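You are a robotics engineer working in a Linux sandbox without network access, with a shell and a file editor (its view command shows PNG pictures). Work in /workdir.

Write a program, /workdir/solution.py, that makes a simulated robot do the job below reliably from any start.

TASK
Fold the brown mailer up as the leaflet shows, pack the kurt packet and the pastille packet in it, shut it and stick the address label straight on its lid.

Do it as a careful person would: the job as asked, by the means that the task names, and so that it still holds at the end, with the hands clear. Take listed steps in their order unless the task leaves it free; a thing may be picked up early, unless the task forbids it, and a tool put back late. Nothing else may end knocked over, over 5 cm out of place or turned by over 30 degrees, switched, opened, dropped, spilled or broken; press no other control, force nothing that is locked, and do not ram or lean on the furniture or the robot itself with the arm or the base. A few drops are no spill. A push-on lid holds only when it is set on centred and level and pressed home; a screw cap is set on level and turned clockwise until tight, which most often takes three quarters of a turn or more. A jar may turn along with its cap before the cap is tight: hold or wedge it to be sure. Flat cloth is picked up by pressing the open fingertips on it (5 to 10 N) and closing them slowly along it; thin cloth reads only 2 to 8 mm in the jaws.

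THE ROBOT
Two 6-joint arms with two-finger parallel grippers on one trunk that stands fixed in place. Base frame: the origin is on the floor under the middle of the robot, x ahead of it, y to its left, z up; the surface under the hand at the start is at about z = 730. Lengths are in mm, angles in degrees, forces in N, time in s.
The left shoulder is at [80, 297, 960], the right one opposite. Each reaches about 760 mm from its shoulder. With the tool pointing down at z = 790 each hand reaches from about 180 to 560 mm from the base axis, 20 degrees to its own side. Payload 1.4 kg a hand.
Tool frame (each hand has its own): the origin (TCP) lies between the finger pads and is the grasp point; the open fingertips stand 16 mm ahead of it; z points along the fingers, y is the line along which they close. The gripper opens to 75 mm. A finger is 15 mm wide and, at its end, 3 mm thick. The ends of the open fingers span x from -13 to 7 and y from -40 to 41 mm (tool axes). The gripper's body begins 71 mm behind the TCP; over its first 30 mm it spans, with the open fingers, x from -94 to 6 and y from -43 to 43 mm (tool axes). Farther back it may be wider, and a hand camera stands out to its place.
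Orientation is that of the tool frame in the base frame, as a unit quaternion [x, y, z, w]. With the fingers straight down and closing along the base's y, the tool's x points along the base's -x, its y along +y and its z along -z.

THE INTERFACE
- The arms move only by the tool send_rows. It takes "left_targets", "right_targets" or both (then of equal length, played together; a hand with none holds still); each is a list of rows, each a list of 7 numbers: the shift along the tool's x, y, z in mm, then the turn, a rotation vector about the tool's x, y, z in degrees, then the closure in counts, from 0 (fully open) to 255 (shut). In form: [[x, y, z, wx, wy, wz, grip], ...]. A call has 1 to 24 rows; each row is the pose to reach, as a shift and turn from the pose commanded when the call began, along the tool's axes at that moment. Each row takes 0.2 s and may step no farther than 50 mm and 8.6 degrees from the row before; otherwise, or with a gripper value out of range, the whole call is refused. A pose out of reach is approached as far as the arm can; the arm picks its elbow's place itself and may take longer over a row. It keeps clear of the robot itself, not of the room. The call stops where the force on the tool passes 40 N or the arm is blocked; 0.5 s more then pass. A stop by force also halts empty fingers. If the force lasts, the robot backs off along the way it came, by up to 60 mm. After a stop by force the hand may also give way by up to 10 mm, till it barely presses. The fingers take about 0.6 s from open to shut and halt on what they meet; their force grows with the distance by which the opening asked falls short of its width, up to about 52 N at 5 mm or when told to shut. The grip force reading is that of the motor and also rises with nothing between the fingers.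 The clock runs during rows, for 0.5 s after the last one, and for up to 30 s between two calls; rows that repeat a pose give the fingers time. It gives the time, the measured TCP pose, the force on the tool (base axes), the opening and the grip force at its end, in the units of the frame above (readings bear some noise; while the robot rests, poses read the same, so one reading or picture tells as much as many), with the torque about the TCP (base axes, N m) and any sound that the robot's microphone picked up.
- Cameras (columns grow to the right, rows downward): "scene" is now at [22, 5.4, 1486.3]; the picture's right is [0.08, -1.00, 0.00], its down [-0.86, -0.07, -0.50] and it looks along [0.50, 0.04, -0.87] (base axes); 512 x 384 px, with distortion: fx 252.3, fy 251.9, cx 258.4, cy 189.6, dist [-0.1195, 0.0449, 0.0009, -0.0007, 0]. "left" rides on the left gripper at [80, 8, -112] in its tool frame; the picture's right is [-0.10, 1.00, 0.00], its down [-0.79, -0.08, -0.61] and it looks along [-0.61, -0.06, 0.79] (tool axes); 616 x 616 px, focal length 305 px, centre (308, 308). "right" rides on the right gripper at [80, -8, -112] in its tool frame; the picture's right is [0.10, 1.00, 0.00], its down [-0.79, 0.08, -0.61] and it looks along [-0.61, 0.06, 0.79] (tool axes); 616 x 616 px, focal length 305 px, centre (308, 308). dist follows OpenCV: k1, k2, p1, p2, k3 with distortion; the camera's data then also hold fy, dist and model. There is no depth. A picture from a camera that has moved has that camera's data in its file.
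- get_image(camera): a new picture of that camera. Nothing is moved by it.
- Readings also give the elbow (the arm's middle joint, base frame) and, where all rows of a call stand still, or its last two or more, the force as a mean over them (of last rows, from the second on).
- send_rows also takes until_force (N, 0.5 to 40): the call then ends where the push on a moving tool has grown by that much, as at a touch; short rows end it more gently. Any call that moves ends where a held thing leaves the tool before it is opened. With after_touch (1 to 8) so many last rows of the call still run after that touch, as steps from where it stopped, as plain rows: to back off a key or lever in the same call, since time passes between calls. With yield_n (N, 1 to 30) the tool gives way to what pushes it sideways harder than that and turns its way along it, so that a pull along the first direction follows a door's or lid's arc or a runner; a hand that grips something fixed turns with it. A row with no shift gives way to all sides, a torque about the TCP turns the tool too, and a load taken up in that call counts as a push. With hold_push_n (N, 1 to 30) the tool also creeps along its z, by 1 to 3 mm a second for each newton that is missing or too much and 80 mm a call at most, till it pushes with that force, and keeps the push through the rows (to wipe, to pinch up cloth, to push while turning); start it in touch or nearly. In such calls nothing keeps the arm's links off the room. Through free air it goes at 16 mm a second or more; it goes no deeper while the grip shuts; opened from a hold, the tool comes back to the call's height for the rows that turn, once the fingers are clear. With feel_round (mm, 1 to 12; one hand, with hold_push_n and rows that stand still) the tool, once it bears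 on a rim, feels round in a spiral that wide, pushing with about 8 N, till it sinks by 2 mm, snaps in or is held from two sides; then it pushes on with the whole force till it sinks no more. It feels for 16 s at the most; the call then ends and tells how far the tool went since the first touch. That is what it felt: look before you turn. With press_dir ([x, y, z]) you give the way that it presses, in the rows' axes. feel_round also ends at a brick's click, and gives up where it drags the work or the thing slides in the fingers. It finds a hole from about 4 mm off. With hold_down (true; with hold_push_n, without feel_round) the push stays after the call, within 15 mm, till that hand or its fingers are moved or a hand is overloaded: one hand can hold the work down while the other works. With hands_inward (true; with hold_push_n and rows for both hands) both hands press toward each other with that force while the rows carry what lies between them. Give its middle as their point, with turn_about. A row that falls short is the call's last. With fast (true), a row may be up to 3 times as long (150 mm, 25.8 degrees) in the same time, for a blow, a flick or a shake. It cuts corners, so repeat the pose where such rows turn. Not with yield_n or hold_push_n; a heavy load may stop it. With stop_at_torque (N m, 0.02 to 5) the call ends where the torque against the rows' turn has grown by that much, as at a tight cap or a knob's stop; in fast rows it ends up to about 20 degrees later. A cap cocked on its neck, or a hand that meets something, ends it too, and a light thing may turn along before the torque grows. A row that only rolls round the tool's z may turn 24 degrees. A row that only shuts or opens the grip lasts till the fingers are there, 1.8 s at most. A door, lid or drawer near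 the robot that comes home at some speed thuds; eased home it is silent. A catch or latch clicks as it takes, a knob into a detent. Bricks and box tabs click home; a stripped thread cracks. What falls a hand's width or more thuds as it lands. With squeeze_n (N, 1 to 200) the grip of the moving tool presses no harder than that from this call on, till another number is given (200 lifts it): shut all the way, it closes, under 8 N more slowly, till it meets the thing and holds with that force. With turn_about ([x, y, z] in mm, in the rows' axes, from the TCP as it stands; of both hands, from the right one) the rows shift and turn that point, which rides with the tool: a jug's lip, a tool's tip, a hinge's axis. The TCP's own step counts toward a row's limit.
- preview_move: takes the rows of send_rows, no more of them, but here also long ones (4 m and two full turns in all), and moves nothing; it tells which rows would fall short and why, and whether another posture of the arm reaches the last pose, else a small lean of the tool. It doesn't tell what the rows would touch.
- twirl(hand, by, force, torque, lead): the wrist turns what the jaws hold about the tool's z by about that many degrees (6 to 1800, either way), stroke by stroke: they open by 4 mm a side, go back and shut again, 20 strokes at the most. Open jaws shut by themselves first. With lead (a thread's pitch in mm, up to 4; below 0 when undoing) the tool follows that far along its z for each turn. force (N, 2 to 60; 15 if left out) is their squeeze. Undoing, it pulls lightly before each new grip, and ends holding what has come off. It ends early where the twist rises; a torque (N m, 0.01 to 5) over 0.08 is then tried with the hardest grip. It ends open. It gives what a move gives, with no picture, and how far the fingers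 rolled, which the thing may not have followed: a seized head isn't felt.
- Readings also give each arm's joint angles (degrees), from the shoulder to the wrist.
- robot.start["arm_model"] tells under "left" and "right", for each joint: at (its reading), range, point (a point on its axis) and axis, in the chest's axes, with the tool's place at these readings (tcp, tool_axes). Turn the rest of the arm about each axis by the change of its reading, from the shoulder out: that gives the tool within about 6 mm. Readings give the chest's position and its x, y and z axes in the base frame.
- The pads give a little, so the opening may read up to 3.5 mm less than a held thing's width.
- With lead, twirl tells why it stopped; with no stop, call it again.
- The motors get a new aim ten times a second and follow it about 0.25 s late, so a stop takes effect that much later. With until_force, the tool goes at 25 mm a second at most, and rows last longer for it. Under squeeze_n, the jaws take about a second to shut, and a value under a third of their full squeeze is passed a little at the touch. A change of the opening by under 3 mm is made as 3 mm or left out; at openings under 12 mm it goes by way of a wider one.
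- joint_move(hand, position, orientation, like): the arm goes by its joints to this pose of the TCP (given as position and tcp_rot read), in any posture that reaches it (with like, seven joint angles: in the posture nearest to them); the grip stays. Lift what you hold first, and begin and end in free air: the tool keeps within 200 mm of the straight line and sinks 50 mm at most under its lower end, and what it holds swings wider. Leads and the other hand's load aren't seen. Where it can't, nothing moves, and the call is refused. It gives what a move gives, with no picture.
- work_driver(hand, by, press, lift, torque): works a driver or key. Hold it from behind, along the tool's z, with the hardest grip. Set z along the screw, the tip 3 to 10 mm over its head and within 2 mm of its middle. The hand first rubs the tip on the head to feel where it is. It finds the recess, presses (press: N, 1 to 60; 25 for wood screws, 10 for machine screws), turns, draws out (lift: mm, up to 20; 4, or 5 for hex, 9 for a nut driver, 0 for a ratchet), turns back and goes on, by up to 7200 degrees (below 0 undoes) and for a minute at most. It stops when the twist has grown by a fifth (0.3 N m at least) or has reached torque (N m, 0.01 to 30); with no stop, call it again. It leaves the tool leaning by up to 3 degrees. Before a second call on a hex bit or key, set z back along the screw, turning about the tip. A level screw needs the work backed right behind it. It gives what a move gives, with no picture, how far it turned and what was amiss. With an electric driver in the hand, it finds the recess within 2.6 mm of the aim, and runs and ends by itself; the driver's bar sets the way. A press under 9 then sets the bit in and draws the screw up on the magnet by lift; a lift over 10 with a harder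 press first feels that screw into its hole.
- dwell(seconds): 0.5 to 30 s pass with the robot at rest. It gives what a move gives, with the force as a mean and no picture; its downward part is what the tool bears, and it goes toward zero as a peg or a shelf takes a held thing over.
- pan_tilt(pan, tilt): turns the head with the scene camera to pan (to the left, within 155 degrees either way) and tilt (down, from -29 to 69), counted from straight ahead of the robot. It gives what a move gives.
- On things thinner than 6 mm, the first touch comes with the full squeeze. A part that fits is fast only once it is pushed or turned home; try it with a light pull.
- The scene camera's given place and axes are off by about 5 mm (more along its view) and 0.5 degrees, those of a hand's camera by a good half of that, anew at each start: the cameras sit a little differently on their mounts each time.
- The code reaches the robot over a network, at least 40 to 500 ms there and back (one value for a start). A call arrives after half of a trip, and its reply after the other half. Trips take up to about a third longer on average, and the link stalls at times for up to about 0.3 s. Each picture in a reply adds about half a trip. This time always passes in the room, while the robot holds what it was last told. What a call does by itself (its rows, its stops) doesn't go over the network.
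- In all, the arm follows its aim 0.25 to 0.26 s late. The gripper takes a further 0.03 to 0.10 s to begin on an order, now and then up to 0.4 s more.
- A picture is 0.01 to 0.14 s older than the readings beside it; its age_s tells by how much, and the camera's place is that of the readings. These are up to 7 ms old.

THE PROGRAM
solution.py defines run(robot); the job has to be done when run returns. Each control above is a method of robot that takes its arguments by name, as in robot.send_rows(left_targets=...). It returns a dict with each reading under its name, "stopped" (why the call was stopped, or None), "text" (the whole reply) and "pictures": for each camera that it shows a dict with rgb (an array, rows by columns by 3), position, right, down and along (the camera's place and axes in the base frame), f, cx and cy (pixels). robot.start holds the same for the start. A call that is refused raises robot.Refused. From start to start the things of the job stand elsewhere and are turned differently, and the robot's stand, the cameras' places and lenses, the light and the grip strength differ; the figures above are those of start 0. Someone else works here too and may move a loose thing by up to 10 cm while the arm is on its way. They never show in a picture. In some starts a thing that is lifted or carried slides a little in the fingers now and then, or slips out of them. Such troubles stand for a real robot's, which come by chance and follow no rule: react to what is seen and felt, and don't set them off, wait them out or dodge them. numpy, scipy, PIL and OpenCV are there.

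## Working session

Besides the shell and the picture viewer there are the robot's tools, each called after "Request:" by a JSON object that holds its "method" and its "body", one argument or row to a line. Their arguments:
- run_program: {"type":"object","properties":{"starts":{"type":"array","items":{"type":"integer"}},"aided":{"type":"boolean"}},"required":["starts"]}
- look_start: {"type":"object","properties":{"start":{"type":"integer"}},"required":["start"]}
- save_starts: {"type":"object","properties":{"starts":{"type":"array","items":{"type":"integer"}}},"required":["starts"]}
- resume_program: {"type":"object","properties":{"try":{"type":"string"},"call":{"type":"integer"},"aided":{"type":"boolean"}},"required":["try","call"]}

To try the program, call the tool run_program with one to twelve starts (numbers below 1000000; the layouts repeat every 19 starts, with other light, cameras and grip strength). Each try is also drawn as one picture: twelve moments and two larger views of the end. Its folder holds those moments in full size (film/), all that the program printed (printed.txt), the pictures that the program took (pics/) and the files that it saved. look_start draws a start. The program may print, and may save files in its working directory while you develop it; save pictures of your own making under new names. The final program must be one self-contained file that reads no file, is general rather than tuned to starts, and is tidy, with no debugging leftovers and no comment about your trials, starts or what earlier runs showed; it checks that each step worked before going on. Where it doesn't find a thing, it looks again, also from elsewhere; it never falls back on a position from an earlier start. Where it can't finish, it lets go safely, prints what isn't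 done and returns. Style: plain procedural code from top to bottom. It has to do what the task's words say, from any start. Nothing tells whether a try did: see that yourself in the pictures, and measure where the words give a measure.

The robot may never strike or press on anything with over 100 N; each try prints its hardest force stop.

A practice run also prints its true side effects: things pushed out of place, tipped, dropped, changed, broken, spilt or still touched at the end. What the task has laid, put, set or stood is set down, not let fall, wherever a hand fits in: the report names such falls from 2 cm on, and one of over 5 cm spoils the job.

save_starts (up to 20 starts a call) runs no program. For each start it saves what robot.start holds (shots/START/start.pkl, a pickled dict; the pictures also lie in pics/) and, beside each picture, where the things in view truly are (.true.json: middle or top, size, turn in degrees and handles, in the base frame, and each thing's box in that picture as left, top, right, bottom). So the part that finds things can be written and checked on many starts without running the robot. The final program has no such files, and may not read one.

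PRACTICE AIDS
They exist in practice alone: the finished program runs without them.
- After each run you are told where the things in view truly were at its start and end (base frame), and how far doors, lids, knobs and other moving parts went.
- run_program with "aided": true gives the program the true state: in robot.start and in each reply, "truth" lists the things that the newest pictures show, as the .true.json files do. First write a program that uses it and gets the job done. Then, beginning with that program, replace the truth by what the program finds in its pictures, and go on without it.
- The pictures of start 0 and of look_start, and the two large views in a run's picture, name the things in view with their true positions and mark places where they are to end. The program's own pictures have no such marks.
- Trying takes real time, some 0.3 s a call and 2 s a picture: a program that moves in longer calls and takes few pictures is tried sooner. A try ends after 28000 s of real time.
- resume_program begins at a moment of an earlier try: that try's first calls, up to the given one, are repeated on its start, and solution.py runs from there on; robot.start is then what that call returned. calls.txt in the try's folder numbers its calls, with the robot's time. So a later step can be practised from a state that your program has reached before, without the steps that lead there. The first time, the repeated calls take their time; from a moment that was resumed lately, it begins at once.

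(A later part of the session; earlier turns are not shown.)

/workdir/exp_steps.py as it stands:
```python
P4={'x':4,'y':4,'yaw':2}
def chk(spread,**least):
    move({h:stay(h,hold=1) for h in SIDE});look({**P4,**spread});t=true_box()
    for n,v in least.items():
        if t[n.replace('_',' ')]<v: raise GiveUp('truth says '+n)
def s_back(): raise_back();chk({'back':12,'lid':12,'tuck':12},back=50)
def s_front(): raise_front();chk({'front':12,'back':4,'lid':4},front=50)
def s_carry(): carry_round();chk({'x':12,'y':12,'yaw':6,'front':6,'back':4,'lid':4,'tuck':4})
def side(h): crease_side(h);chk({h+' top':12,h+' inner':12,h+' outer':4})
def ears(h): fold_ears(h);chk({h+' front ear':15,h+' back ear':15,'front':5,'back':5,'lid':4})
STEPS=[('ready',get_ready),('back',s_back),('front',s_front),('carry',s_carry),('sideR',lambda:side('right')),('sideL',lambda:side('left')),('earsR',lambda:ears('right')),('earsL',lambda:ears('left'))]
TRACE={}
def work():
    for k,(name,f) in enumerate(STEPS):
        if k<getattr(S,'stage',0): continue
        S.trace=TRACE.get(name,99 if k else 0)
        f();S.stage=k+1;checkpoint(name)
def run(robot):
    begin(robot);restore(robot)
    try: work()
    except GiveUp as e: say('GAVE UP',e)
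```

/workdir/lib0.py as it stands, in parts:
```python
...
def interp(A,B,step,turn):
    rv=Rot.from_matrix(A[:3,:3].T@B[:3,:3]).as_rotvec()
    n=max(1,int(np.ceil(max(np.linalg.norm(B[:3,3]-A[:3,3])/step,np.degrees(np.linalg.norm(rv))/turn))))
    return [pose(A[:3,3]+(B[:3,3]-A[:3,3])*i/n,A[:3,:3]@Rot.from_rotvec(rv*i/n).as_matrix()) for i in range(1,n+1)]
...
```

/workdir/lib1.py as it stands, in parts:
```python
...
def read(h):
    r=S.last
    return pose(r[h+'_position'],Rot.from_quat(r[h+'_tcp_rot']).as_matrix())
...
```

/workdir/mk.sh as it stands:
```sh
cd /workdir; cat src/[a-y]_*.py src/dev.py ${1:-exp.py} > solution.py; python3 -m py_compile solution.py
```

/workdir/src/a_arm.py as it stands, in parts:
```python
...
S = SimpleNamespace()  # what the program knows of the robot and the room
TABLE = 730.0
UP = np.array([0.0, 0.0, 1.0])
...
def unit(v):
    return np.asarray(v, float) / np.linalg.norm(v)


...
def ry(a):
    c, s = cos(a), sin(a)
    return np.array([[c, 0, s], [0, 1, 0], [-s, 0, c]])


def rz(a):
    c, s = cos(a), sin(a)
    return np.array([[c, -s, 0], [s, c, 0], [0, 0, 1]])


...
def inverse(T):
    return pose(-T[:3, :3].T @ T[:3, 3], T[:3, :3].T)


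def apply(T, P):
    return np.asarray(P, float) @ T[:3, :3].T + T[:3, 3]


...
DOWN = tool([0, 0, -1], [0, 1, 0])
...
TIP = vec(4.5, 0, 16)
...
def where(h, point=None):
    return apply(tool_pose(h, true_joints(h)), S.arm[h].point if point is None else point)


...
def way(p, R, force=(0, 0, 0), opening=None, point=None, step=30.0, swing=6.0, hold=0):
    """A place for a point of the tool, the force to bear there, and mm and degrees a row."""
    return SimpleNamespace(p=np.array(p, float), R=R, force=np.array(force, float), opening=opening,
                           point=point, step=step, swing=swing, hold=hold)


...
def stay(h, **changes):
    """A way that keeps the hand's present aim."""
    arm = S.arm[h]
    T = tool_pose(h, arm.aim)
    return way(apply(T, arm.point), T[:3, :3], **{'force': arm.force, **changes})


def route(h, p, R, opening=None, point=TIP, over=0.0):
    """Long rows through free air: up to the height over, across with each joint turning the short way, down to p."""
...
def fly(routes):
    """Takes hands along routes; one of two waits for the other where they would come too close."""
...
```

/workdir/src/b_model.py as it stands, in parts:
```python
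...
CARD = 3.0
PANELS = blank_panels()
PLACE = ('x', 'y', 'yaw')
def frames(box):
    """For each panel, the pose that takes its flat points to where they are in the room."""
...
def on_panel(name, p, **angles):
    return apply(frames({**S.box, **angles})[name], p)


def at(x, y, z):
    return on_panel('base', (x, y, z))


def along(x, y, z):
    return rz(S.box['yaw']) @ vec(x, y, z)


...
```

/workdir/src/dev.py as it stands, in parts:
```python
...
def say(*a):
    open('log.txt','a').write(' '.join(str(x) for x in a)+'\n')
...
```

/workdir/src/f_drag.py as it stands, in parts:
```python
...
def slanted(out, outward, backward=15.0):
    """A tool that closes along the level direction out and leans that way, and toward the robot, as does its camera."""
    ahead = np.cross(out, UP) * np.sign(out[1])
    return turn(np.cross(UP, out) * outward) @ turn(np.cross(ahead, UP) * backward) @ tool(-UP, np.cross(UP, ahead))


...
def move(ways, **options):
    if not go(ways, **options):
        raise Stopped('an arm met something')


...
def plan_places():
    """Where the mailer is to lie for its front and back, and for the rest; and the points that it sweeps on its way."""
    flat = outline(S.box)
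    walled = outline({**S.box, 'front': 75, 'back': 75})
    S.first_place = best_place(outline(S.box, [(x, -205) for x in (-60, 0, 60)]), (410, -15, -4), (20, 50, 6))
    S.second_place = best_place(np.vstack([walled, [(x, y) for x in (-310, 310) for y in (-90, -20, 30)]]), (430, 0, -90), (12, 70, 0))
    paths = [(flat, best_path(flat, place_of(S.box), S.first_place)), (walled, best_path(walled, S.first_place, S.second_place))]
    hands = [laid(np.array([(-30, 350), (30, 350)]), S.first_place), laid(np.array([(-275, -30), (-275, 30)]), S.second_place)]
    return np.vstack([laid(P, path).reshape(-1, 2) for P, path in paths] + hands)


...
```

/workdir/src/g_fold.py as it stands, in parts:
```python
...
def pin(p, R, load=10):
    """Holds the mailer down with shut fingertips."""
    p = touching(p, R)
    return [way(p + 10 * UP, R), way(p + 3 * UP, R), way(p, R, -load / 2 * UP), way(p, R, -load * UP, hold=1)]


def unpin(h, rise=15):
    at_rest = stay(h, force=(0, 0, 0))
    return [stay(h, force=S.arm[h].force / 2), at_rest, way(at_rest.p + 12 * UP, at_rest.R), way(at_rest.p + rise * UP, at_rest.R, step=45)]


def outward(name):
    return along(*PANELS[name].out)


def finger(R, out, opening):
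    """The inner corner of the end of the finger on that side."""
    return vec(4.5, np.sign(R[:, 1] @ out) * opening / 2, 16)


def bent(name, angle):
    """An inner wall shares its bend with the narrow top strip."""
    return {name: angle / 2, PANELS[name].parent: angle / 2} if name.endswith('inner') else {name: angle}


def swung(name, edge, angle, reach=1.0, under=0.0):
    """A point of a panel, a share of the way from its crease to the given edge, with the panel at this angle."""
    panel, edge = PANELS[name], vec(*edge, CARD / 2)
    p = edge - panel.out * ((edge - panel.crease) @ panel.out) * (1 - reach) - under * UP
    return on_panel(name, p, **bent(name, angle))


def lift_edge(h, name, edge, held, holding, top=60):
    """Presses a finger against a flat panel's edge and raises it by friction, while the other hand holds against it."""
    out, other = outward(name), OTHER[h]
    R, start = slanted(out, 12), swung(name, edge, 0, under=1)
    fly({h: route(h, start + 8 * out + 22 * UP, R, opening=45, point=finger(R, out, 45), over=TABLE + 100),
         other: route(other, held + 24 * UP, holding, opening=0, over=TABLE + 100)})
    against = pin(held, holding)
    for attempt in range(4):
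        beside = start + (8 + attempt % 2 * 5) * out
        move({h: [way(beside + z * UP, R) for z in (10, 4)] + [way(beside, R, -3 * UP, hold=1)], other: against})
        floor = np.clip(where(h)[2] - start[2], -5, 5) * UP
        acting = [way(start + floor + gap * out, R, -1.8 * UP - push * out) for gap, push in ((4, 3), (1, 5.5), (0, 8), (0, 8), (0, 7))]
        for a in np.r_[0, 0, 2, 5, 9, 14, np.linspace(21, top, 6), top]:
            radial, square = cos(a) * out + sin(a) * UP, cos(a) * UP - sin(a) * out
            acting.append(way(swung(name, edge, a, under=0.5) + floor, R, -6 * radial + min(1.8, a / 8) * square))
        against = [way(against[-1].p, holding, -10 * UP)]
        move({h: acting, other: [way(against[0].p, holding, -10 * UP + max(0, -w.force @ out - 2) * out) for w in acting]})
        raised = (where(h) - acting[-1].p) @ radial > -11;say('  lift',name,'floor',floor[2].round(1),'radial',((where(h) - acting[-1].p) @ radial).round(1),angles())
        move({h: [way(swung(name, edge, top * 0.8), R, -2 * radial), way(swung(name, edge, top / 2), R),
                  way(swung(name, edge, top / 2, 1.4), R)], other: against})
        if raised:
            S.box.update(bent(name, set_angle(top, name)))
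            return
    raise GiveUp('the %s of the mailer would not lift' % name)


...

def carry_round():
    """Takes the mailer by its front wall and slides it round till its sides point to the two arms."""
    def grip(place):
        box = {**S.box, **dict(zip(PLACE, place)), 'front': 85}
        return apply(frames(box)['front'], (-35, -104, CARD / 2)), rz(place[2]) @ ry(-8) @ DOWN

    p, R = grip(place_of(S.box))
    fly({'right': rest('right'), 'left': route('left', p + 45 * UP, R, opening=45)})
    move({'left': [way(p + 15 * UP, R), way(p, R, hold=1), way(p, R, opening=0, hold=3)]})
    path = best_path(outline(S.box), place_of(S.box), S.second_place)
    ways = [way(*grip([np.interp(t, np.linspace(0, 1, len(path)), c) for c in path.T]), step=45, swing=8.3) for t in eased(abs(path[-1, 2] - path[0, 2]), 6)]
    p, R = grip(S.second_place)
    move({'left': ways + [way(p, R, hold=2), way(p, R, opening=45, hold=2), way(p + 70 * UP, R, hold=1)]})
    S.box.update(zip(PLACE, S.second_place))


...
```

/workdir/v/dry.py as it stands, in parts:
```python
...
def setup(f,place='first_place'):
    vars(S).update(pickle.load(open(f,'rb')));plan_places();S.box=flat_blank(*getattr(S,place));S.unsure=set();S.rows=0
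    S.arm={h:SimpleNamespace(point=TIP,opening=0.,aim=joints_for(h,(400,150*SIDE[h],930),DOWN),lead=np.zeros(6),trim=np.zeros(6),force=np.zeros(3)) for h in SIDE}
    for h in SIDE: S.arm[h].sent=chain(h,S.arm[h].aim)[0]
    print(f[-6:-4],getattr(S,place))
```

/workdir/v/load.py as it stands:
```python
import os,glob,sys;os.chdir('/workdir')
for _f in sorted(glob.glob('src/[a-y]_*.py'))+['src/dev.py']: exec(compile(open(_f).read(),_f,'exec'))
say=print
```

```bash
cd /workdir && python3 - <<'EOF'
p='src/g_fold.py';s=open(p).read()
a=s.index('def lift_edge');b=s.index('def carry_round')
s=s[:a]+'''def lift_lid_end():
    """Presses a finger against the tuck's edge and raises the lid by friction, so that the back crease stays a little bent."""
    out, held, holding = outward('tuck'), at(0, 20, CARD), slanted(outward('front'), 35, 12)
    R, start = slanted(out, 12), at(0, 308, 0.5)
    fly({'left': route('left', start + 7 * out + 22 * UP, R, opening=45, point=finger(R, out, 45), over=TABLE + 100),
         'right': route('right', held + 24 * UP, holding, opening=0, over=TABLE + 100)})
    against = pin(held, holding, 11)
    move({'left': [way(start + 7 * out + z * UP, R) for z in (10, 4)] + [way(start + 7 * out, R, -3 * UP, hold=1)], 'right': against})
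    floor = np.clip(where('left')[2] - start[2], -5, 5) * UP
    acting = [way(start + floor + gap * out, R, -1.8 * UP - push * out) for gap, push in ((3, 3), (0, 5.5), (0, 7), (0, 7), (0, 6.5))]

    def edge(a):
        return on_panel('tuck', (0, 308, 1), back=a, lid=min(a * 0.6, 14), tuck=a / 12) + floor

    for a in (0, 0.5, 1.5, 3, 5, 8, 12, 16, 20, 25, 30, 35, 35):
        radial = unit(edge(a) - at(0, 64, 1))
        acting.append(way(edge(a), R, -5.5 * radial + min(1, a / 8) * np.cross(along(1, 0, 0), radial)))
    acting += [way(edge(28), R, -4 * radial), way(edge(20), R, -2 * radial), way(edge(14), R), way(edge(12) + 25 * out, R)]
    move({'left': acting, 'right': [way(against[-1].p, holding, -11 * UP + max(0, -w.force @ out - 2) * out) for w in acting]})
    move({'left': way(edge(25) + 40 * out, R, opening=0, point=TIP), 'right': unpin('right', 60)})
    S.box.update(back=14, lid=3)


def set_angle(most, name=''):
    """Where a crease comes to rest after it has been bent so far."""
    return 0.6 * (most - (28 if name.endswith('inner') else 14))


def push_over(name, edge, R, start, end, force, reach=0.78, under=4):
    """Ways for a fingertip that bends a panel from start to end and lets it spring back."""
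    ways = []
    for a in np.linspace(start, end, int((end - start) / 10) + 2):
        p, square = swung(name, edge, a, reach, under), frames({**S.box, **bent(name, a)})[name][:3, 2]
        ways.append(way(p, R, square * force * min(1, 0.4 + (a - start) / 25)))
    ways.append(way(p, R, square * force * 1.3, hold=1))
    return ways + [way(swung(name, edge, a, reach, under), R) for a in np.linspace(end, set_angle(end, name) - 12, 5)[1:]]


def beside(h, name, edge):
    """The route that lays an open finger next to a flat panel's edge."""
    out = outward(name)
    R, p = slanted(out, 45, 10), swung(name, edge, 0) + 14 * out + 7 * UP
    return route(h, p + 20 * UP, R, opening=75, point=finger(R, out, 75), over=TABLE + 100) + [way(p + 6 * UP, R), way(p, R)]


def slip_under(h, name):
    now = stay(h)
    move({h: way(now.p - 34 * outward(name), now.R, step=12, hold=1)})


def sweep(h, name, edge, end, force, opening):
    """Bends over a panel whose edge lies on the open finger."""
    out, now = outward(name), stay(h)
    ways = [way(now.p, now.R, force / 2 * (UP - out), opening=w, point=finger(now.R, out, w)) for w in np.linspace(75, opening, 4)[1:]]
    ways += push_over(name, edge, now.R, 25, end, force, 0.75, 1.5)
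    move({h: ways + [way(ways[-1].p + 30 * (out + UP), now.R), way(ways[-1].p + 30 * out + 70 * UP, now.R)]})
    S.box.update(bent(name, set_angle(end, name)))


def raise_front():
    """Tips the blank by pressing its lid down, gets a finger under the front wall and bends it over."""
    R, edge = slanted(outward('back'), 35, 12), (35, -126.3)
    fly({'left': route('left', on_panel('lid', (0, 215, 30)), R, opening=0, over=TABLE + 130), 'right': beside('right', 'front', edge)})
    move({'left': [way(at(0, 215, 25), R, step=15)] + pin(at(0, 215, CARD), R, 4)})
    slip_under('right', 'front')
    move({'left': unpin('left', 25) + [way(at(0, 205, 90), R, step=20), way(at(0, -5, 60), R, step=45), way(at(0, -5, 25), R)]
          + pin(at(0, -5, CARD), R, 14)})
    sweep('right', 'front', edge, 133, 4, 34)
    move({'left': unpin('left', 90)})


def raise_back():
    """Drives shut fingertips under the lid up to the back wall and bends that over."""
    R, holding = slanted(outward('back'), 52, 20), slanted(outward('front'), 25, 12)
    fly({'left': route('left', at(0, 345, 25), R, opening=0, over=TABLE + 150),
         'right': route('right', at(0, 15, 26), holding, opening=0, over=TABLE + 100)})
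    ways = [way(at(0, 330, 16), R), way(at(0, 315, 14), R, hold=1), way(at(0, 285, 14), R)]
    for s, a, b in ((215, 16, 8), (205, 23, 14), (200, 30, 20), (190, 37, 24), (165, 42, 22), (140, 47, 18), (110, 52, 14), (80, 57, 9)):
        ways.append(way(on_panel('lid', (0, 64 + s, -2), back=a, lid=b), R, step=50))
    ways += push_over('back', (0, 127), R, 62, 135, 4)
    move({'left': ways + [way(at(0, 170, 70), R), way(at(0, 230, 130), R)], 'right': pin(at(0, 15, CARD), holding, 11)})
    move({'right': unpin('right', 60)})
    S.box.update(back=73, lid=-10)


def front_grip(place, lift=0.0):
    """Where a hand pinches the upright front wall with the mailer at this place."""
    box = {**S.box, **dict(zip(PLACE, place)), 'front': 85}
    return apply(frames(box)['front'], (-35, -104, CARD / 2)) + lift * UP, rz(place[2]) @ ry(-8) @ DOWN


'''+s[b:]
open(p,'w').write(s)
EOF
python3 - <<'EOF'
s=open('/workdir/exp_steps.py').read()
s=s.replace("def s_back():","def s_lift(): lift_lid_end();chk({'back':10,'lid':6,'tuck':4},back=7)\ndef s_back():")
s=s.replace("('back',s_back),('front',s_front),('carry',s_carry),('sideR',lambda:side('right')),('sideL',lambda:side('left')),('earsR',lambda:ears('right')),('earsL',lambda:ears('left'))]","('lift',s_lift),('front',s_front),('back',s_back),('carry',s_carry)]")
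s=s.replace("TRACE={}","TRACE={'lift':6,'front':5,'back':5}")
open('/workdir/exp.py','w').write(s)
EOF
sh mk.sh && python3 v/mock.py 41 69.5 2>&1 | tail -3; cat v/d1.py | head -30
```

```text
mock ok: 72 s, 36 calls, 12 pictures
exec(open('/workdir/v/dry.py').read())
for f in sys.argv[1:]:
    setup(f'v/survey{f}.pkl');raise_back();raise_front();carry_round()
    for h in('right','left'): crease_side(h)
    for h in('right','left'): fold_ears(h)
    print(S.rows)
```

```bash
cd /workdir && cat v/dry.py | cut -c1-220; cat > v/d1.py <<'EOF'
exec(open('/workdir/v/dry.py').read())
for f in sys.argv[1:]:
    setup(f'v/survey{f}.pkl');lift_lid_end();raise_front();raise_back();carry_round()
    print(S.rows)
EOF
python3 v/d1.py 21 29 24 2>&1 | cut -c1-200 | head -30
```

```text
exec(open('/workdir/v/load.py').read())
# dry run: prints the least room along each move
def panel_points(box):
    P=[]
    for (n,p),T in zip(PANELS.items(),frames(box).values()):
        o=p.outline;g=np.mgrid[o[:,0].min():o[:,0].max():8,o[:,1].min():o[:,1].max():8].reshape(2,-1).T
        g=[q for q in g if cv2.pointPolygonTest(o.astype(np.float32),tuple(q),False)>=0];P.append(apply(T,np.insert(np.vstack([o]+g),2,1.5,axis=1)))
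    return np.vstack(P)
import inspect
def go(ways,**o):
    plans={h:plan_rows(h,w if isinstance(w,list) else [w]) for h,w in ways.items()};worst={}
    PP=panel_points(S.box)
    for i in range(max(map(len,plans.values()))):
        for h,pl in plans.items(): S.arm[h]=pl[min(i,len(pl)-1)]
        B={h:balls(h,S.arm[h].aim,S.arm[h].opening) for h in SIDE};C={h:balls(h,plain_joints(h,S.arm[h].sent),S.arm[h].opening) for h in SIDE}
        for h in plans:
            b=B[h];hi=b[b[:,2]-b[:,3]<TABLE+78]
            for k,v in dict(joint=joint_margin(plain_joints(h,S.arm[h].sent)),stand=gap_to_block(C[h],vec(-300,-400,805),vec(168,400,897)),table=(b[2:,2]-b[2:,3]).min()-TABLE,arms=gap_between(C[h],C[OTHER[h]]),
                obst=(on_map(S.clear,hi)-hi[:,3]).min() if len(hi) else 999,box=gap_between(b[6:],np.insert(PP,3,0,axis=1))).items(): worst[h[0]+k]=min(worst.get(h[0]+k,999),v)
    S.rows=getattr(S,'rows',0)+i+1+4
    lim=dict(joint=5,stand=22,table=4,arms=15,obst=10,box=5)
    bad={k:round(v) for k,v in worst.items() if v<lim[k[1:]]}
    if bad or VERB: print('   ',[f.function for f in inspect.stack()[1:4] if f.function not in('move','fly','_move')][0],inspect.stack()[2].lineno,'rows',i+1,bad)
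    return True
def move(w,**o): go(w)
def look(*a,**k): return 1
def where(h,point=None): return apply(tool_pose(h,S.arm[h].aim),S.arm[h].point if point is None else point)
def say(*a):
    if a[0]=='beyond reach': return
VERB=False
def setup(f,place='first_place'):
    vars(S).update(pickle.load(open(f,'rb')));plan_places();S.box=flat_blank(*getattr(S,place));S.unsure=set();S.rows=0
    S.arm={h:SimpleNamespace(point=TIP,opening=0.,aim=joints_for(h,(400,150*SIDE[h],930),DOWN),lead=np.zeros(6),trim=np.zeros(6),force=np.zeros(3)) for h in SIDE}
    for h in SIDE: S.arm[h].sent=chain(h,S.arm[h].aim)[0]
    print(f[-6:-4],getattr(S,place))
21 [410.  -27.5  -4. ]
    raise_front 100 rows 9 {'lbox': -14}
    raise_front 102 rows 19 {'lbox': -14}
    carry_round 135 rows 13 {'lbox': -17}
    carry_round 140 rows 27 {'lbox': -17}
280
29 [400.   47.5  -4. ]
    raise_front 99 rows 10 {'robst': -13}
    raise_front 100 rows 9 {'lbox': -14}
    slip_under 84 rows 4 {'robst': -4}
    raise_front 102 rows 19 {'lbox': -14}
    sweep 92 rows 25 {'robst': 3}
    carry_round 135 rows 14 {'lbox': -17}
    carry_round 140 rows 27 {'lbox': -18}
281
24 [410. -15.  -4.]
    raise_front 99 rows 10 {'robst': -15}
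    raise_front 100 rows 9 {'lbox': -14}
    slip_under 84 rows 4 {'robst': -10}
    raise_front 102 rows 19 {'lbox': -14}
    sweep 92 rows 25 {'robst': -6}
    carry_round 135 rows 14 {'lbox': -18}
    carry_round 140 rows 27 {'lbox': -17}
281
```

```bash
cd /workdir && sed -i 's/\[(x, -205) for x in (-60, 0, 60)\]/[(x, -215) for x in (-10, 50, 110)]/' src/f_drag.py && python3 v/d1.py 21 29 24 2>&1 | cut -c1-200 | grep -v lbox | head -30; sh mk.sh
```

```text
21 [410.  -27.5  -4. ]
280
29 [410.   60.    3.5]
    raise_front 99 rows 10 {'robst': 1}
282
24 [410.  35.  -4.]
281
```

Request:
{"method": "resume_program", "body": {
  "try": "runs/029_start41",
  "call": 44,
  "aided": true
}}

```text
start 41: the program ran to its end; ended at 84 s after 11 calls; force stops 0; side effects: none; picture: runs/033_start41/film.png
truly, at the start (base frame, mm): brown mailer middle [503.0, -78.0, 731.0], turned 48.0 degrees; kurt packet middle [394.0, 370.0, 740.0], turned 1.0 degrees; brown mailer inside top [500.0, -76.0, 733.0], turned 48.0 degrees; pastille packet middle [515.0, 479.0, 739.0], turned -69.0 degrees; address label middle [405.0, -359.0, 805.0], turned -104.0 degrees; brown mailer tuck flap middle [297.0, 110.0, 731.0], turned to -0.0 degrees (shut 90.0, open 0.0); label feeder middle [437.0, -367.0, 767.0], turned -104.0 degrees; brown mailer lid middle [364.0, 50.0, 731.0], turned to -0.0 degrees (shut 90.0, open 0.0); brown mailer right lid wing middle [437.0, 132.0, 731.0], turned to 0.0 degrees (shut 90.0, open 0.0); brown mailer left lid wing middle [288.0, -31.0, 731.0], turned to 0.0 degrees (shut 90.0, open 0.0); brown mailer back wall middle [433.0, -14.0, 731.0], turned to -0.0 degrees (shut 90.0, open 0.0); brown mailer left inner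 wall middle [369.0, -225.0, 731.0], turned to 0.0 degrees (shut 90.0, open 0.0); brown mailer right back ear middle [517.0, 76.0, 731.0], turned to 0.0 degrees (shut 90.0, open 0.0); brown mailer left wall top middle [392.0, -200.0, 731.0], turned to 0.0 degrees (shut 90.0, open 0.0); brown mailer left back ear middle [350.0, -106.0, 731.0], turned to 0.0 degrees (shut 90.0, open 0.0); brown mailer left front ear middle [489.0, -233.0, 731.0], turned to -0.0 degrees (shut 90.0, open 0.0)
truly, at the end (base frame, mm): brown mailer middle [426.0, -20.0, 731.0], turned 0.0 degrees; kurt packet middle [379.0, 408.0, 740.0], turned 1.0 degrees; brown mailer inside top [426.0, -16.0, 733.0], turned 0.0 degrees; pastille packet middle [515.0, 479.0, 739.0], turned -69.0 degrees; brown mailer back wall middle [426.0, 75.0, 731.0], turned to 0.0 degrees (shut 90.0, open 0.0); brown mailer front wall middle [426.0, -116.0, 732.0], turned to 0.2 degrees (shut 90.0, open 0.0); brown mailer right outer wall middle [556.0, -20.0, 732.0], turned to 0.0 degrees (shut 90.0, open 0.0); brown mailer tuck flap middle [426.0, 259.0, 745.0], turned to 0.5 degrees (shut 90.0, open 0.0); brown mailer left outer wall middle [296.0, -20.0, 732.0], turned to 0.0 degrees (shut 90.0, open 0.0); brown mailer right back ear middle [550.0, 74.0, 732.0], turned to 0.3 degrees (shut 90.0, open 0.0); brown mailer left back ear middle [302.0, 74.0, 732.0], turned to 0.3 degrees (shut 90.0, open 0.0); brown mailer right wall top middle [591.0, -20.0, 732.0], turned to -0.0 degrees (shut 90.0, open 0.0); brown mailer right front ear middle [550.0, -115.0, 732.0], turned to 0.3 degrees (shut 90.0, open 0.0); brown mailer left front ear middle [302.0, -115.0, 732.0], turned to 0.2 degrees (shut 90.0, open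 0.0); brown mailer left wall top middle [261.0, -20.0, 732.0], turned to -0.0 degrees (shut 90.0, open 0.0); brown mailer lid middle [426.0, 169.0, 737.0], turned to 5.1 degrees (shut 90.0, open 0.0)
truly, parts that move: brown mailer tuck flap turns from 90 (shut) to 0 (open) degrees: -0 at the start, -0 to 2.9 on the way, 0.5 at the end; brown mailer lid turns from 90 (shut) to 0 (open) degrees: -0 at the start, -0 to 10.3 on the way, 5.1 at the end; brown mailer right lid wing turns from 90 (shut) to 0 (open) degrees: 0 at the start, 0 to 0.2 on the way, 0.2 at the end; brown mailer left lid wing turns from 90 (shut) to 0 (open) degrees: 0 at the start, 0 to 0.2 on the way, 0.2 at the end; brown mailer back wall turns from 90 (shut) to 0 (open) degrees: -0 at the start, -0 to 9.8 on the way, 0 at the end; brown mailer left inner wall turns from 90 (shut) to 0 (open) degrees: 0 at the start, 0 to 0 on the way, 0 at the end; brown mailer right back ear turns from 90 (shut) to 0 (open) degrees: 0 at the start, 0 to 0.3 on the way, 0.3 at the end; brown mailer left wall top turns from 90 (shut) to 0 (open) degrees: 0 at the start, 0 to 0 on the way, -0 at the end
```

```bash
cd /workdir && cut -c1-190 runs/033_start41/log.txt | sed 's/  */ /g'
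```

```text
RESTORED /workdir/ck/41_69.5.pkl 69.5
 row6 t73.2 l aim[ 0 315 0] off[-3 0 1] w44 r aim[ 0 20 6] off[-3 0 3] w0 box [426, -20, 731] 0.0 {}
 row6 t75.0 l aim[ 0 308 2] off[-2 -5 1] w45 r aim[ 0 20 6] off[-5 2 3] w0 box [426, -20, 731] 0.0 {}
 row12 t76.8 l aim[ 0 296 75] off[ 0 -5 1] w45 r aim[ 0 20 6] off[-5 2 3] w0 box [426, -20, 731] 0.0 {tuck3, B10, lid10}
 row18 t78.7 l aim[ 0 233 177] off[ -6 -21 -5] w45 r aim[ 0 20 6] off[-5 2 3] w0 box [426, -20, 731] 0.0 {lid5}
 row24 t80.9 l aim[ 0 321 75] off[1 0 0] w45 r aim[ 0 20 6] off[-4 1 3] w0 box [426, -20, 731] 0.0 {lid5}
 row6 t82.5 l aim[ 0 301 144] off[ 3 -1 3] w0 r aim[ 0 20 66] off[7 5 7] w0 box [426, -20, 731] 0.0 {lid5}
 row6 t83.6 l aim[ 0 301 144] off[ 3 -1 3] w0 r aim[ 0 20 66] off[3 2 5] w0 box [426, -20, 731] 0.0 {}
 LOOK 4 t84 share 0.65 x 417±0.6(426) y -18±0.3(-20) yaw 0±0.2(0) back 8±0.6(0) lid -3±0.9(5) tuck -1±0.8(0)
GAVE UP truth says back
```

```bash
cd /workdir && python3 - <<'EOF'
p='src/g_fold.py';s=open(p).read()
a=s.index('def lift_lid_end');b=s.index('def set_angle')
s=s[:a]+'''def lift_lid_end():
    """Raises the tuck's edge by friction till it stays off the table, then gets under it and breaks the back crease."""
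    out, held, holding = outward('tuck'), at(0, 20, CARD), slanted(outward('front'), 35, 12)
    R, start = slanted(out, 12), at(0, 308, 0.5)
    fly({'left': route('left', start + 7 * out + 22 * UP, R, opening=45, point=finger(R, out, 45), over=TABLE + 100),
         'right': route('right', held + 24 * UP, holding, opening=0, over=TABLE + 100)})
    against = pin(held, holding, 12)
    move({'left': [way(start + 7 * out + z * UP, R) for z in (10, 4)] + [way(start + 7 * out, R, -3 * UP, hold=1)], 'right': against})
    floor = np.clip(where('left')[2] - start[2], -5, 5) * UP
    acting = [way(start + floor + gap * out, R, -1.8 * UP - push * out) for gap, push in ((3, 3), (0, 5.5), (0, 7), (0, 7.5), (0, 7.5))]

    def edge(lid):
        return on_panel('tuck', (0, 308, 1), back=min(lid, 9), lid=lid, tuck=min(lid / 4, 4)) + floor

    for a in (0, 0.3, 1, 2, 4, 6.5, 9, 13, 18, 23, 28, 28):
        radial = unit(edge(a) - on_panel('lid', (0, 127, 1), back=min(a, 9)))
        acting.append(way(edge(a), R, -7 * radial + min(1.3, a / 6) * np.cross(along(1, 0, 0), radial)))
    acting += [way(edge(20), R, -4 * radial), way(edge(12), R, -1 * radial), way(edge(7) + 8 * out, R), way(edge(6) + 30 * out, R)]
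    move({'left': acting, 'right': [way(against[-1].p, holding, -12 * UP + max(0, -w.force @ out - 2.5) * out) for w in acting]})
    R = slanted(out, 45, 10)
    ways = [way(at(0, 335, 35), R, opening=75, point=finger(R, out, 75), swing=8), way(at(0, 325, 14), R), way(at(0, 318, 7), R, hold=1),
            way(at(0, 285, 7), R, step=12)]
    for a in (8, 14, 20, 27, 34, 41, 48, 48, 36, 24, 14):
        ways.append(way(on_panel('tuck', (0, 283, 0), back=a, lid=8, tuck=0), R, 1.2 * UP * (a > 14)))
    move({'left': ways + [way(ways[-1].p + 50 * out, R), way(ways[-1].p + 50 * out + 30 * UP, R, opening=0, point=TIP)]})
    move({'right': unpin('right', 60)})
    S.box.update(back=14, lid=5)


'''+s[b:]
open(p,'w').write(s)
EOF
sh mk.sh && python3 v/mock.py 41 69.5 2>&1 | tail -3;python3 v/d1.py 21 2>&1 | cut -c1-200 | head
```

```text
mock ok: 80 s, 39 calls, 12 pictures
21 [410.  -27.5  -4. ]
    raise_front 106 rows 9 {'lbox': -17}
    raise_front 108 rows 19 {'lbox': -17}
    carry_round 141 rows 13 {'lbox': -17}
    carry_round 146 rows 27 {'lbox': -17}
308
```

Request:
{"method": "resume_program", "body": {
  "try": "runs/029_start41",
  "call": 44,
  "aided": true
}}

```text
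start 41: the program ran to its end; ended at 117 s after 31 calls; force stops 0; side effects: none; picture: runs/034_start41/film.png
truly, at the start (base frame, mm): brown mailer middle [503.0, -78.0, 731.0], turned 48.0 degrees; kurt packet middle [394.0, 370.0, 740.0], turned 1.0 degrees; brown mailer inside top [500.0, -76.0, 733.0], turned 48.0 degrees; pastille packet middle [515.0, 479.0, 739.0], turned -69.0 degrees; address label middle [405.0, -359.0, 805.0], turned -104.0 degrees; brown mailer tuck flap middle [297.0, 110.0, 731.0], turned to -0.0 degrees (shut 90.0, open 0.0); label feeder middle [437.0, -367.0, 767.0], turned -104.0 degrees; brown mailer lid middle [364.0, 50.0, 731.0], turned to -0.0 degrees (shut 90.0, open 0.0); brown mailer right lid wing middle [437.0, 132.0, 731.0], turned to 0.0 degrees (shut 90.0, open 0.0); brown mailer left lid wing middle [288.0, -31.0, 731.0], turned to 0.0 degrees (shut 90.0, open 0.0); brown mailer back wall middle [433.0, -14.0, 731.0], turned to -0.0 degrees (shut 90.0, open 0.0); brown mailer left inner wall middle [369.0, -225.0, 731.0], turned to 0.0 degrees (shut 90.0, open 0.0); brown mailer right back ear middle [517.0, 76.0, 731.0], turned to 0.0 degrees (shut 90.0, open 0.0); brown mailer left wall top middle [392.0, -200.0, 731.0], turned to 0.0 degrees (shut 90.0, open 0.0); brown mailer left back ear middle [350.0, -106.0, 731.0], turned to 0.0 degrees (shut 90.0, open 0.0); brown mailer left front ear middle [489.0, -233.0, 731.0], turned to -0.0 degrees (shut 90.0, open 0.0)
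truly, at the end (base frame, mm): brown mailer middle [428.0, -14.0, 732.0], turned 3.0 degrees; kurt packet middle [379.0, 408.0, 740.0], turned 1.0 degrees; brown mailer inside top [428.0, -10.0, 733.0], turned 3.0 degrees; pastille packet middle [515.0, 479.0, 739.0], turned -69.0 degrees; address label middle [405.0, -359.0, 805.0], turned -104.0 degrees; brown mailer front wall middle [433.0, -106.0, 744.0], turned to 24.3 degrees (shut 90.0, open 0.0); brown mailer back wall middle [423.0, 81.0, 738.0], turned to 11.1 degrees (shut 90.0, open 0.0); brown mailer right front ear middle [557.0, -99.0, 744.0], turned to 0.3 degrees (shut 90.0, open 0.0); brown mailer left outer wall middle [299.0, -21.0, 732.0], turned to 0.5 degrees (shut 90.0, open 0.0); brown mailer right outer wall middle [558.0, -7.0, 732.0], turned to 0.2 degrees (shut 90.0, open 0.0); brown mailer left front ear middle [310.0, -112.0, 744.0], turned to 0.2 degrees (shut 90.0, open 0.0); brown mailer left back ear middle [300.0, 73.0, 737.0], turned to 0.3 degrees (shut 90.0, open 0.0); brown mailer right back ear middle [547.0, 86.0, 737.0], turned to 0.3 degrees (shut 90.0, open 0.0); brown mailer left wall top middle [264.0, -23.0, 732.0], turned to -0.1 degrees (shut 90.0, open 0.0); brown mailer lid middle [418.0, 171.0, 761.0], turned to 5.4 degrees (shut 90.0, open 0.0); brown mailer right wall top middle [593.0, -5.0, 732.0], turned to -0.0 degrees (shut 90.0, open 0.0)
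truly, parts that move: brown mailer tuck flap turns from 90 (shut) to 0 (open) degrees: -0 at the start, -0 to 3.3 on the way, 1.4 at the end; brown mailer lid turns from 90 (shut) to 0 (open) degrees: -0 at the start, -0 to 21.6 on the way, 5.4 at the end; brown mailer right lid wing turns from 90 (shut) to 0 (open) degrees: 0 at the start, 0 to 0.2 on the way, 0.2 at the end; brown mailer left lid wing turns from 90 (shut) to 0 (open) degrees: 0 at the start, 0 to 0.2 on the way, 0.2 at the end; brown mailer back wall turns from 90 (shut) to 0 (open) degrees: -0 at the start, -0 to 37 on the way, 11.1 at the end; brown mailer left inner wall turns from 90 (shut) to 0 (open) degrees: 0 at the start, 0 to 0 on the way, -0 at the end; brown mailer right back ear turns from 90 (shut) to 0 (open) degrees: 0 at the start, 0 to 0.3 on the way, 0.3 at the end; brown mailer left wall top turns from 90 (shut) to 0 (open) degrees: 0 at the start, -0.1 to 0 on the way, -0.1 at the end
```

```bash
cd /workdir && cat > lg.sh <<'EOF'
cut -c1-${2:-190} $(ls -d runs/*start$1 | tail -1)/log.txt | sed 's/  */ /g; s/\[ /[/g'
EOF
sh lg.sh 41
```

```text
RESTORED /workdir/ck/41_69.5.pkl 69.5
 row6 t73.2 l aim[0 315 0] off[-3 0 1] w44 r aim[0 20 6] off[-4 0 3] w0 box [426, -21, 731] 0.0 {}
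 row6 t75.0 l aim[0 308 2] off[-2 -5 1] w45 r aim[0 20 6] off[-6 2 3] w0 box [426, -20, 731] 0.0 {}
 row12 t76.8 l aim[0 298 70] off[0 -5 0] w45 r aim[0 20 6] off[-6 3 3] w0 box [426, -20, 731] 0.0 {tuck3, B9, lid10}
 row18 t79.1 l aim[0 283 103] off[-10 -14 -5] w45 r aim[0 20 6] off[-6 2 2] w0 box [426, -20, 731] 0.0 {lid4}
 row24 t80.3 l aim[0 333 47] off[2 -4 3] w45 r aim[0 20 6] off[-6 1 3] w0 box [426, -20, 731] 0.0 {lid4}
 row6 t83.5 l aim[0 277 52] off[1 1 -1] w75 box [426, -20, 731] 0.0 {B6, lid13}
 row12 t85.6 l aim[0 195 177] off[5 0 2] w75 box [426, -20, 731] 0.0 {tuck3, B37, lid22}
 row18 t88.2 l aim[0 320 104] off[6 3 1] w0 box [426, -20, 731] 0.0 {B13, tuck1}
 row6 t89.8 r aim[0 20 66] off[8 5 7] w0 box [426, -20, 732] 0.0 {tuck1, B13, lid8}
 row6 t90.9 l aim[0 320 104] off[1 2 2] w0 r aim[0 20 66] off[4 3 6] w0 box [426, -20, 732] 0.0 {tuck1, B13, lid8}
 LOOK 4 t91 share 0.72 x 416±0.6(426) y -17±0.4(-20) yaw -0±0.1(0) back 21±0.7(13) lid -1±1.0(8) tuck 1±0.8(1)
CHECKPOINT lift 90.9
 row5 t96.9 l aim[0 215 6] off[-4 0 -2] w0 box [426, -18, 751] 0.0 {lid3, tuck1, B11}
 row10 t97.7 l aim[0 215 6] off[-4 0 -2] w0 box [426, -18, 751] 0.0 {lid3, tuck1, B11}
 row5 t99.2 r aim[35 -106 8] off[0 1 2] w75 box [426, -18, 751] 0.0 {lid3, tuck1, B11}
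 row5 t101.2 l aim[0 205 90] off[5 0 0] w0 box [426, -20, 740] 0.0 {lid4, tuck1, B11}
 row10 t104.0 l aim[0 -5 6] off[-5 -2 3] w0 box [427, -20, 734] 0.0 {F11, B11, lid4}
 row15 t105.0 l aim[0 -5 6] off[-5 -2 1] w0 box [427, -20, 731] 0.0 {F17, B11, lid4}
 row5 t106.7 r aim[35 -103 27] off[-1 -1 -9] w34 box [427, -19, 731] 1.0 {F27, B11, lid5}
 row10 t108.3 r aim[35 -70 48] off[0 -15 -14] w34 box [427, -19, 731] 1.0 {F50, B11, lid5}
 row15 t109.9 r aim[35 -33 37] off[1 -29 -23] w35 box [428, -14, 731] 3.0 {F51, B11, lid5}
 row20 t111.6 r aim[35 -75 47] off[-3 -9 -18] w34 box [428, -14, 731] 3.0 {F45, B11, lid5}
 row25 t113.2 r aim[35 -119 111] off[4 0 -1] w34 box [428, -14, 731] 3.0 {B11, F24, lid5}
 row5 t115.0 l aim[0 -5 96] off[11 -5 8] w0 box [428, -14, 732] 3.0 {F24, B11, lid5}
 row5 t116.0 l aim[0 -5 96] off[5 -2 6] w0 r aim[35 -119 111] off[1 0 0] w34 box [428, -14, 732] 3.0 {F24, B11, lid5}
 LOOK 5 t116 share 0.75 x 426±0.4(428) y -15±0.2(-14) yaw 4±0.1(3) front 30±0.3(24) back 17±0.6(11) lid -1±0.8(5)
GAVE UP truth says front
```

```bash
cd /workdir && python3 - <<'EOF'
p='src/g_fold.py';s=open(p).read()
a=s.index('def sweep');b=s.index('def raise_front')
s=s[:a]+'''def felt_angle(h, name):
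    """The angle round a panel's crease at which the fingertip stands."""
    panel = PANELS[PANELS[name].parent if name.endswith('inner') else name]
    p = apply(inverse(frames(S.box)[panel.parent]), where(h)) - panel.crease
    return np.degrees(np.arctan2(p[2], p @ panel.out))


def sweep(h, name, edge, end, force, opening):
    """Bends over a panel whose edge lies on the open finger; the crease takes the most force till it has broken."""
    out, R = outward(name), stay(h).R

    def at_angle(a, push):
        return way(swung(name, edge, a, 0.82, 1.5), R, frames({**S.box, **bent(name, a)})[name][:3, 2] * push)

    ways = [way(stay(h).p, R, force / 4 * (UP - out), opening=w, point=finger(R, out, w)) for w in np.linspace(75, opening, 4)[1:]]
    ways += [at_angle(a, force * share) for a, share in ((22, 0.6), (30, 0.8), (40, 1), (50, 1))]
    for extra in (1, 1.3, 1.6):
        move({h: ways + [at_angle(55, force * extra)] * 2})
        ways = [];say('  felt',name,felt_angle(h, name).round())
        if felt_angle(h, name) > 60:
            break
    ways = [at_angle(a, force * 0.6) for a in np.linspace(70, end, 7)] + [at_angle(end, force * 0.8)] * 2
    ways += [at_angle(a, 0) for a in np.linspace(end, set_angle(end, name) - 12, 5)[1:]]
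    move({h: ways + [way(ways[-1].p + 30 * (out + UP), R), way(ways[-1].p + 30 * out + 70 * UP, R)]})
    S.box.update(bent(name, set_angle(end, name)))


'''+s[b:]
s=s.replace("""way(at(0, -5, 60), R, step=45), way(at(0, -5, 25), R)]
          + pin(at(0, -5, CARD), R, 14)})
    sweep('right', 'front', edge, 133, 4, 34)""","""way(at(30, -5, 60), R, step=45), way(at(30, -5, 25), R)]
          + pin(at(30, -5, CARD), R, 14)})
    sweep('right', 'front', edge, 133, 7, 34)""").replace("(35, -126.3)\n    fly","(30, -126.3)\n    fly")
s=s.replace("-7 * radial + min(1.3","-8 * radial + min(1.3").replace("(0, 7), (0, 7.5), (0, 7.5))","(0, 7), (0, 8), (0, 8))")
open(p,'w').write(s)
EOF
sh mk.sh && python3 v/mock.py 41 90.9 2>&1 | tail -3; grep -n "90\.[0-9] s" runs/034_start41/calls.txt
```

```text
mock ok: 58 s, 28 calls, 9 pictures
55:55 90.9 s send_rows
```

Request:
{"method": "resume_program", "body": {
  "try": "runs/034_start41",
  "call": 55,
  "aided": true
}}

```text
start 41: the program ran to its end; ended at 126 s after 22 calls; force stops 1, the hardest at 40 N; side effects: kp box is still touched; kp box lid is still touched; picture: runs/035_start41/film.png
truly, at the start (base frame, mm): brown mailer middle [503.0, -78.0, 731.0], turned 48.0 degrees; kurt packet middle [394.0, 370.0, 740.0], turned 1.0 degrees; brown mailer inside top [500.0, -76.0, 733.0], turned 48.0 degrees; pastille packet middle [515.0, 479.0, 739.0], turned -69.0 degrees; address label middle [405.0, -359.0, 805.0], turned -104.0 degrees; brown mailer tuck flap middle [297.0, 110.0, 731.0], turned to -0.0 degrees (shut 90.0, open 0.0); label feeder middle [437.0, -367.0, 767.0], turned -104.0 degrees; brown mailer lid middle [364.0, 50.0, 731.0], turned to -0.0 degrees (shut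 90.0, open 0.0); brown mailer right lid wing middle [437.0, 132.0, 731.0], turned to 0.0 degrees (shut 90.0, open 0.0); brown mailer left lid wing middle [288.0, -31.0, 731.0], turned to 0.0 degrees (shut 90.0, open 0.0); brown mailer back wall middle [433.0, -14.0, 731.0], turned to -0.0 degrees (shut 90.0, open 0.0); brown mailer left inner wall middle [369.0, -225.0, 731.0], turned to 0.0 degrees (shut 90.0, open 0.0); brown mailer right back ear middle [517.0, 76.0, 731.0], turned to 0.0 degrees (shut 90.0, open 0.0); brown mailer left wall top middle [392.0, -200.0, 731.0], turned to 0.0 degrees (shut 90.0, open 0.0); brown mailer left back ear middle [350.0, -106.0, 731.0], turned to 0.0 degrees (shut 90.0, open 0.0); brown mailer left front ear middle [489.0, -233.0, 731.0], turned to -0.0 degrees (shut 90.0, open 0.0)
truly, at the end (base frame, mm): brown mailer middle [427.0, -22.0, 731.0], turned 0.0 degrees; kurt packet middle [379.0, 408.0, 740.0], turned 1.0 degrees; brown mailer inside top [427.0, -18.0, 733.0], turned 0.0 degrees; pastille packet middle [515.0, 479.0, 739.0], turned -69.0 degrees; address label middle [405.0, -359.0, 805.0], turned -104.0 degrees; brown mailer back wall middle [427.0, 66.0, 752.0], turned to 41.5 degrees (shut 90.0, open 0.0); brown mailer lid middle [427.0, 105.0, 834.0], turned to 34.0 degrees (shut 90.0, open 0.0); brown mailer front wall middle [426.0, -98.0, 760.0], turned to 66.6 degrees (shut 90.0, open 0.0); brown mailer right lid wing middle [538.0, 105.0, 835.0], turned to 0.2 degrees (shut 90.0, open 0.0); brown mailer right back ear middle [551.0, 64.0, 752.0], turned to 0.3 degrees (shut 90.0, open 0.0); brown mailer right outer wall middle [557.0, -23.0, 732.0], turned to 0.1 degrees (shut 90.0, open 0.0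); brown mailer left lid wing middle [317.0, 106.0, 835.0], turned to 0.2 degrees (shut 90.0, open 0.0); brown mailer left outer wall middle [297.0, -21.0, 732.0], turned to 0.2 degrees (shut 90.0, open 0.0); brown mailer tuck flap middle [427.0, 127.0, 921.0], turned to 1.0 degrees (shut 90.0, open 0.0); brown mailer left back ear middle [304.0, 65.0, 752.0], turned to 0.2 degrees (shut 90.0, open 0.0); brown mailer right front ear middle [550.0, -99.0, 759.0], turned to -1.3 degrees (shut 90.0, open 0.0)
truly, parts that move: brown mailer tuck flap turns from 90 (shut) to 0 (open) degrees: -0 at the start, -0 to 3.3 on the way, 1 at the end; brown mailer lid turns from 90 (shut) to 0 (open) degrees: -0 at the start, -0 to 61 on the way, 34 at the end; brown mailer right lid wing turns from 90 (shut) to 0 (open) degrees: 0 at the start, 0 to 0.2 on the way, 0.2 at the end; brown mailer left lid wing turns from 90 (shut) to 0 (open) degrees: 0 at the start, 0 to 0.2 on the way, 0.2 at the end; brown mailer back wall turns from 90 (shut) to 0 (open) degrees: -0 at the start, -0 to 41.8 on the way, 41.5 at the end; brown mailer left inner wall turns from 90 (shut) to 0 (open) degrees: 0 at the start, 0 to 0 on the way, 0 at the end; brown mailer right back ear turns from 90 (shut) to 0 (open) degrees: 0 at the start, 0 to 0.3 on the way, 0.3 at the end; brown mailer left wall top turns from 90 (shut) to 0 (open) degrees: 0 at the start, 0 to 0 on the way, 0 at the end
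```

```bash
cd /workdir && sh lg.sh 41 | tail -n +7
```

```text
 row15 t104.0 l aim[30 -5 6] off[-4 -3 0] w0 box [426, -20, 731] 0.0 {F17, B11}
 row5 t105.7 r aim[30 -109 26] off[-1 5 -4] w34 box [426, -20, 731] 0.0 {F30, B11}
 row10 t107.1 r aim[30 -95 42] off[-1 5 -2] w34 box [426, -20, 731] 0.0 {F55, B11}
 felt front 57.0
 row5 t108.1 r aim[30 -95 42] off[-1 10 0] w34 box [426, -20, 731] 0.0 {F62, B11}
 felt front 63.0
 row5 t109.8 r aim[30 -46 49] off[1 -1 -1] w34 box [426, -20, 731] 0.0 {F112, B11}
 row10 t111.4 r aim[30 -44 49] off[2 0 0] w34 box [426, -20, 731] 0.0 {F118, B11, feR-1, feL-1}
 row15 t113.4 r aim[30 -121 115] off[6 1 0] w34 box [426, -20, 731] 0.0 {F67, B11, feR-1, feL-1}
 row5 t115.4 l aim[30 -5 96] off[6 -6 9] w0 box [426, -20, 732] 0.0 {F67, B11, feR-1, feL-1, lid5}
 row5 t116.4 l aim[30 -5 96] off[3 -5 7] w0 r aim[30 -121 115] off[3 1 0] w34 box [426, -20, 732] 0.0 {F67, B11, feR-1, feL-1, lid5}
 LOOK 5 t116 share 0.73 x 429±0.6(426) y -20±0.4(-20) yaw 2±0.1(0) front 62±1.6(67) back 13±0.8(11) lid 3±1.1(5)
CHECKPOINT front 116.4
 row5 t122.5 l aim[0 265 77] off[4 1 3] w0 r aim[0 15 6] off[-4 1 2] w0 box [426, -20, 731] 0.0 {tuck1, B18, F67, lid10, feR-1, feL-1}
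 row10 t124.1 l aim[0 143 116] off[-2 -2 3] w0 r aim[0 15 6] off[-5 1 2] w0 box [426, -20, 731] 0.0 {tuck1, lid61, B20, F67, feR-1}
 TEXT 125.8 ['stopped in row 6 (left hand): the force on the tool passed its limit at 40 N (the readings are from after the stop); the commanded pose is now the measured one']
 row15 t125.8 l aim[6 112 44] off[0 0 0] w0 r aim[0 15 6] off[-4 3 6] w0 box [427, -22, 732] 0.0 {B42, lid34, F67, feR-1}
GAVE UP an arm met something
```

```bash
cd /workdir && python3 - <<'EOF'
p='src/g_fold.py';s=open(p).read()
a=s.index('def raise_back');b=s.index('def front_grip')
s=s[:a]+'''def raise_back():
    """Stands the lid up by its end, then bends the back wall over with shut fingertips."""
    out = outward('back')
    R, held, holding = slanted(out, 52, 20), at(0, -18, CARD), slanted(-out, 18, 12)
    fly({'left': route('left', at(0, 335, 35), R, opening=0, over=TABLE + 150),
         'right': route('right', held + 24 * UP, holding, opening=0, over=TABLE + 100)})

    def behind(y, back, lid, push=0.0, gap=4):
        T = frames({**S.box, 'back': back, 'lid': lid})['lid' if y > 127 else 'back']
        return way(apply(T, (0, y, -gap)), R, push * T[:3, 2], step=45)

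    ways = [way(at(0, 315, 30), R, hold=1), way(at(0, 282, 30), R)]
    ways += [behind(y, *bends, 1.3) for y, *bends in ((278, 12, 6), (278, 18, 12), (279, 27, 18), (280, 38, 22), (281, 50, 24),
                                                     (282, 62, 22), (283, 74, 19), (284, 86, 17), (285, 96, 16), (285, 96, 16))]
    ways += [behind(y, back, 8, gap=10) for y, back in ((280, 85), (270, 70), (250, 58), (210, 54), (170, 52), (135, 50), (116, 50))]
    bends = [(a, np.interp(a, (50, 110, 126), (0, 4.2, 7.5))) for a in (58, 68, 78, 88, 98, 108, 118, 126, 126, 126)]
    ways += [behind(116, a, 0, push) for a, push in bends] + [behind(116, a, 0) for a in (110, 90, 70, 55)]
    against = pin(held, holding, 14)
    against += [way(against[-1].p, holding, against[-1].force + max(0, -w.force @ out - 3) * out) for w in ways[4:]]
    move({'left': ways + [way(at(0, 170, 70), R), way(at(0, 230, 130), R)], 'right': against})
    move({'right': unpin('right', 90)})
    S.box.update(back=65, lid=3)


'''+s[b:]
open(p,'w').write(s)
EOF
sed -i "s/'back':5}/'back':4}/" exp.py; sh mk.sh && python3 v/mock.py 41 116.4 2>&1 | tail -3;python3 v/d1.py 21 2>&1 | cut -c1-200 | head; grep -n "116\.[0-9] s" runs/035_start41/calls.txt
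```

```text
mock ok: 36 s, 17 calls, 6 pictures
21 [410.  -27.5  -4. ]
    raise_front 124 rows 9 {'lbox': -17}
    raise_front 126 rows 19 {'lbox': -17}
    carry_round 169 rows 13 {'lbox': -21}
    carry_round 174 rows 27 {'lbox': -18}
337
70:70 116.4 s send_rows
71:71 116.5 s get_image
72:72 116.7 s get_image
73:73 116.9 s get_image
```

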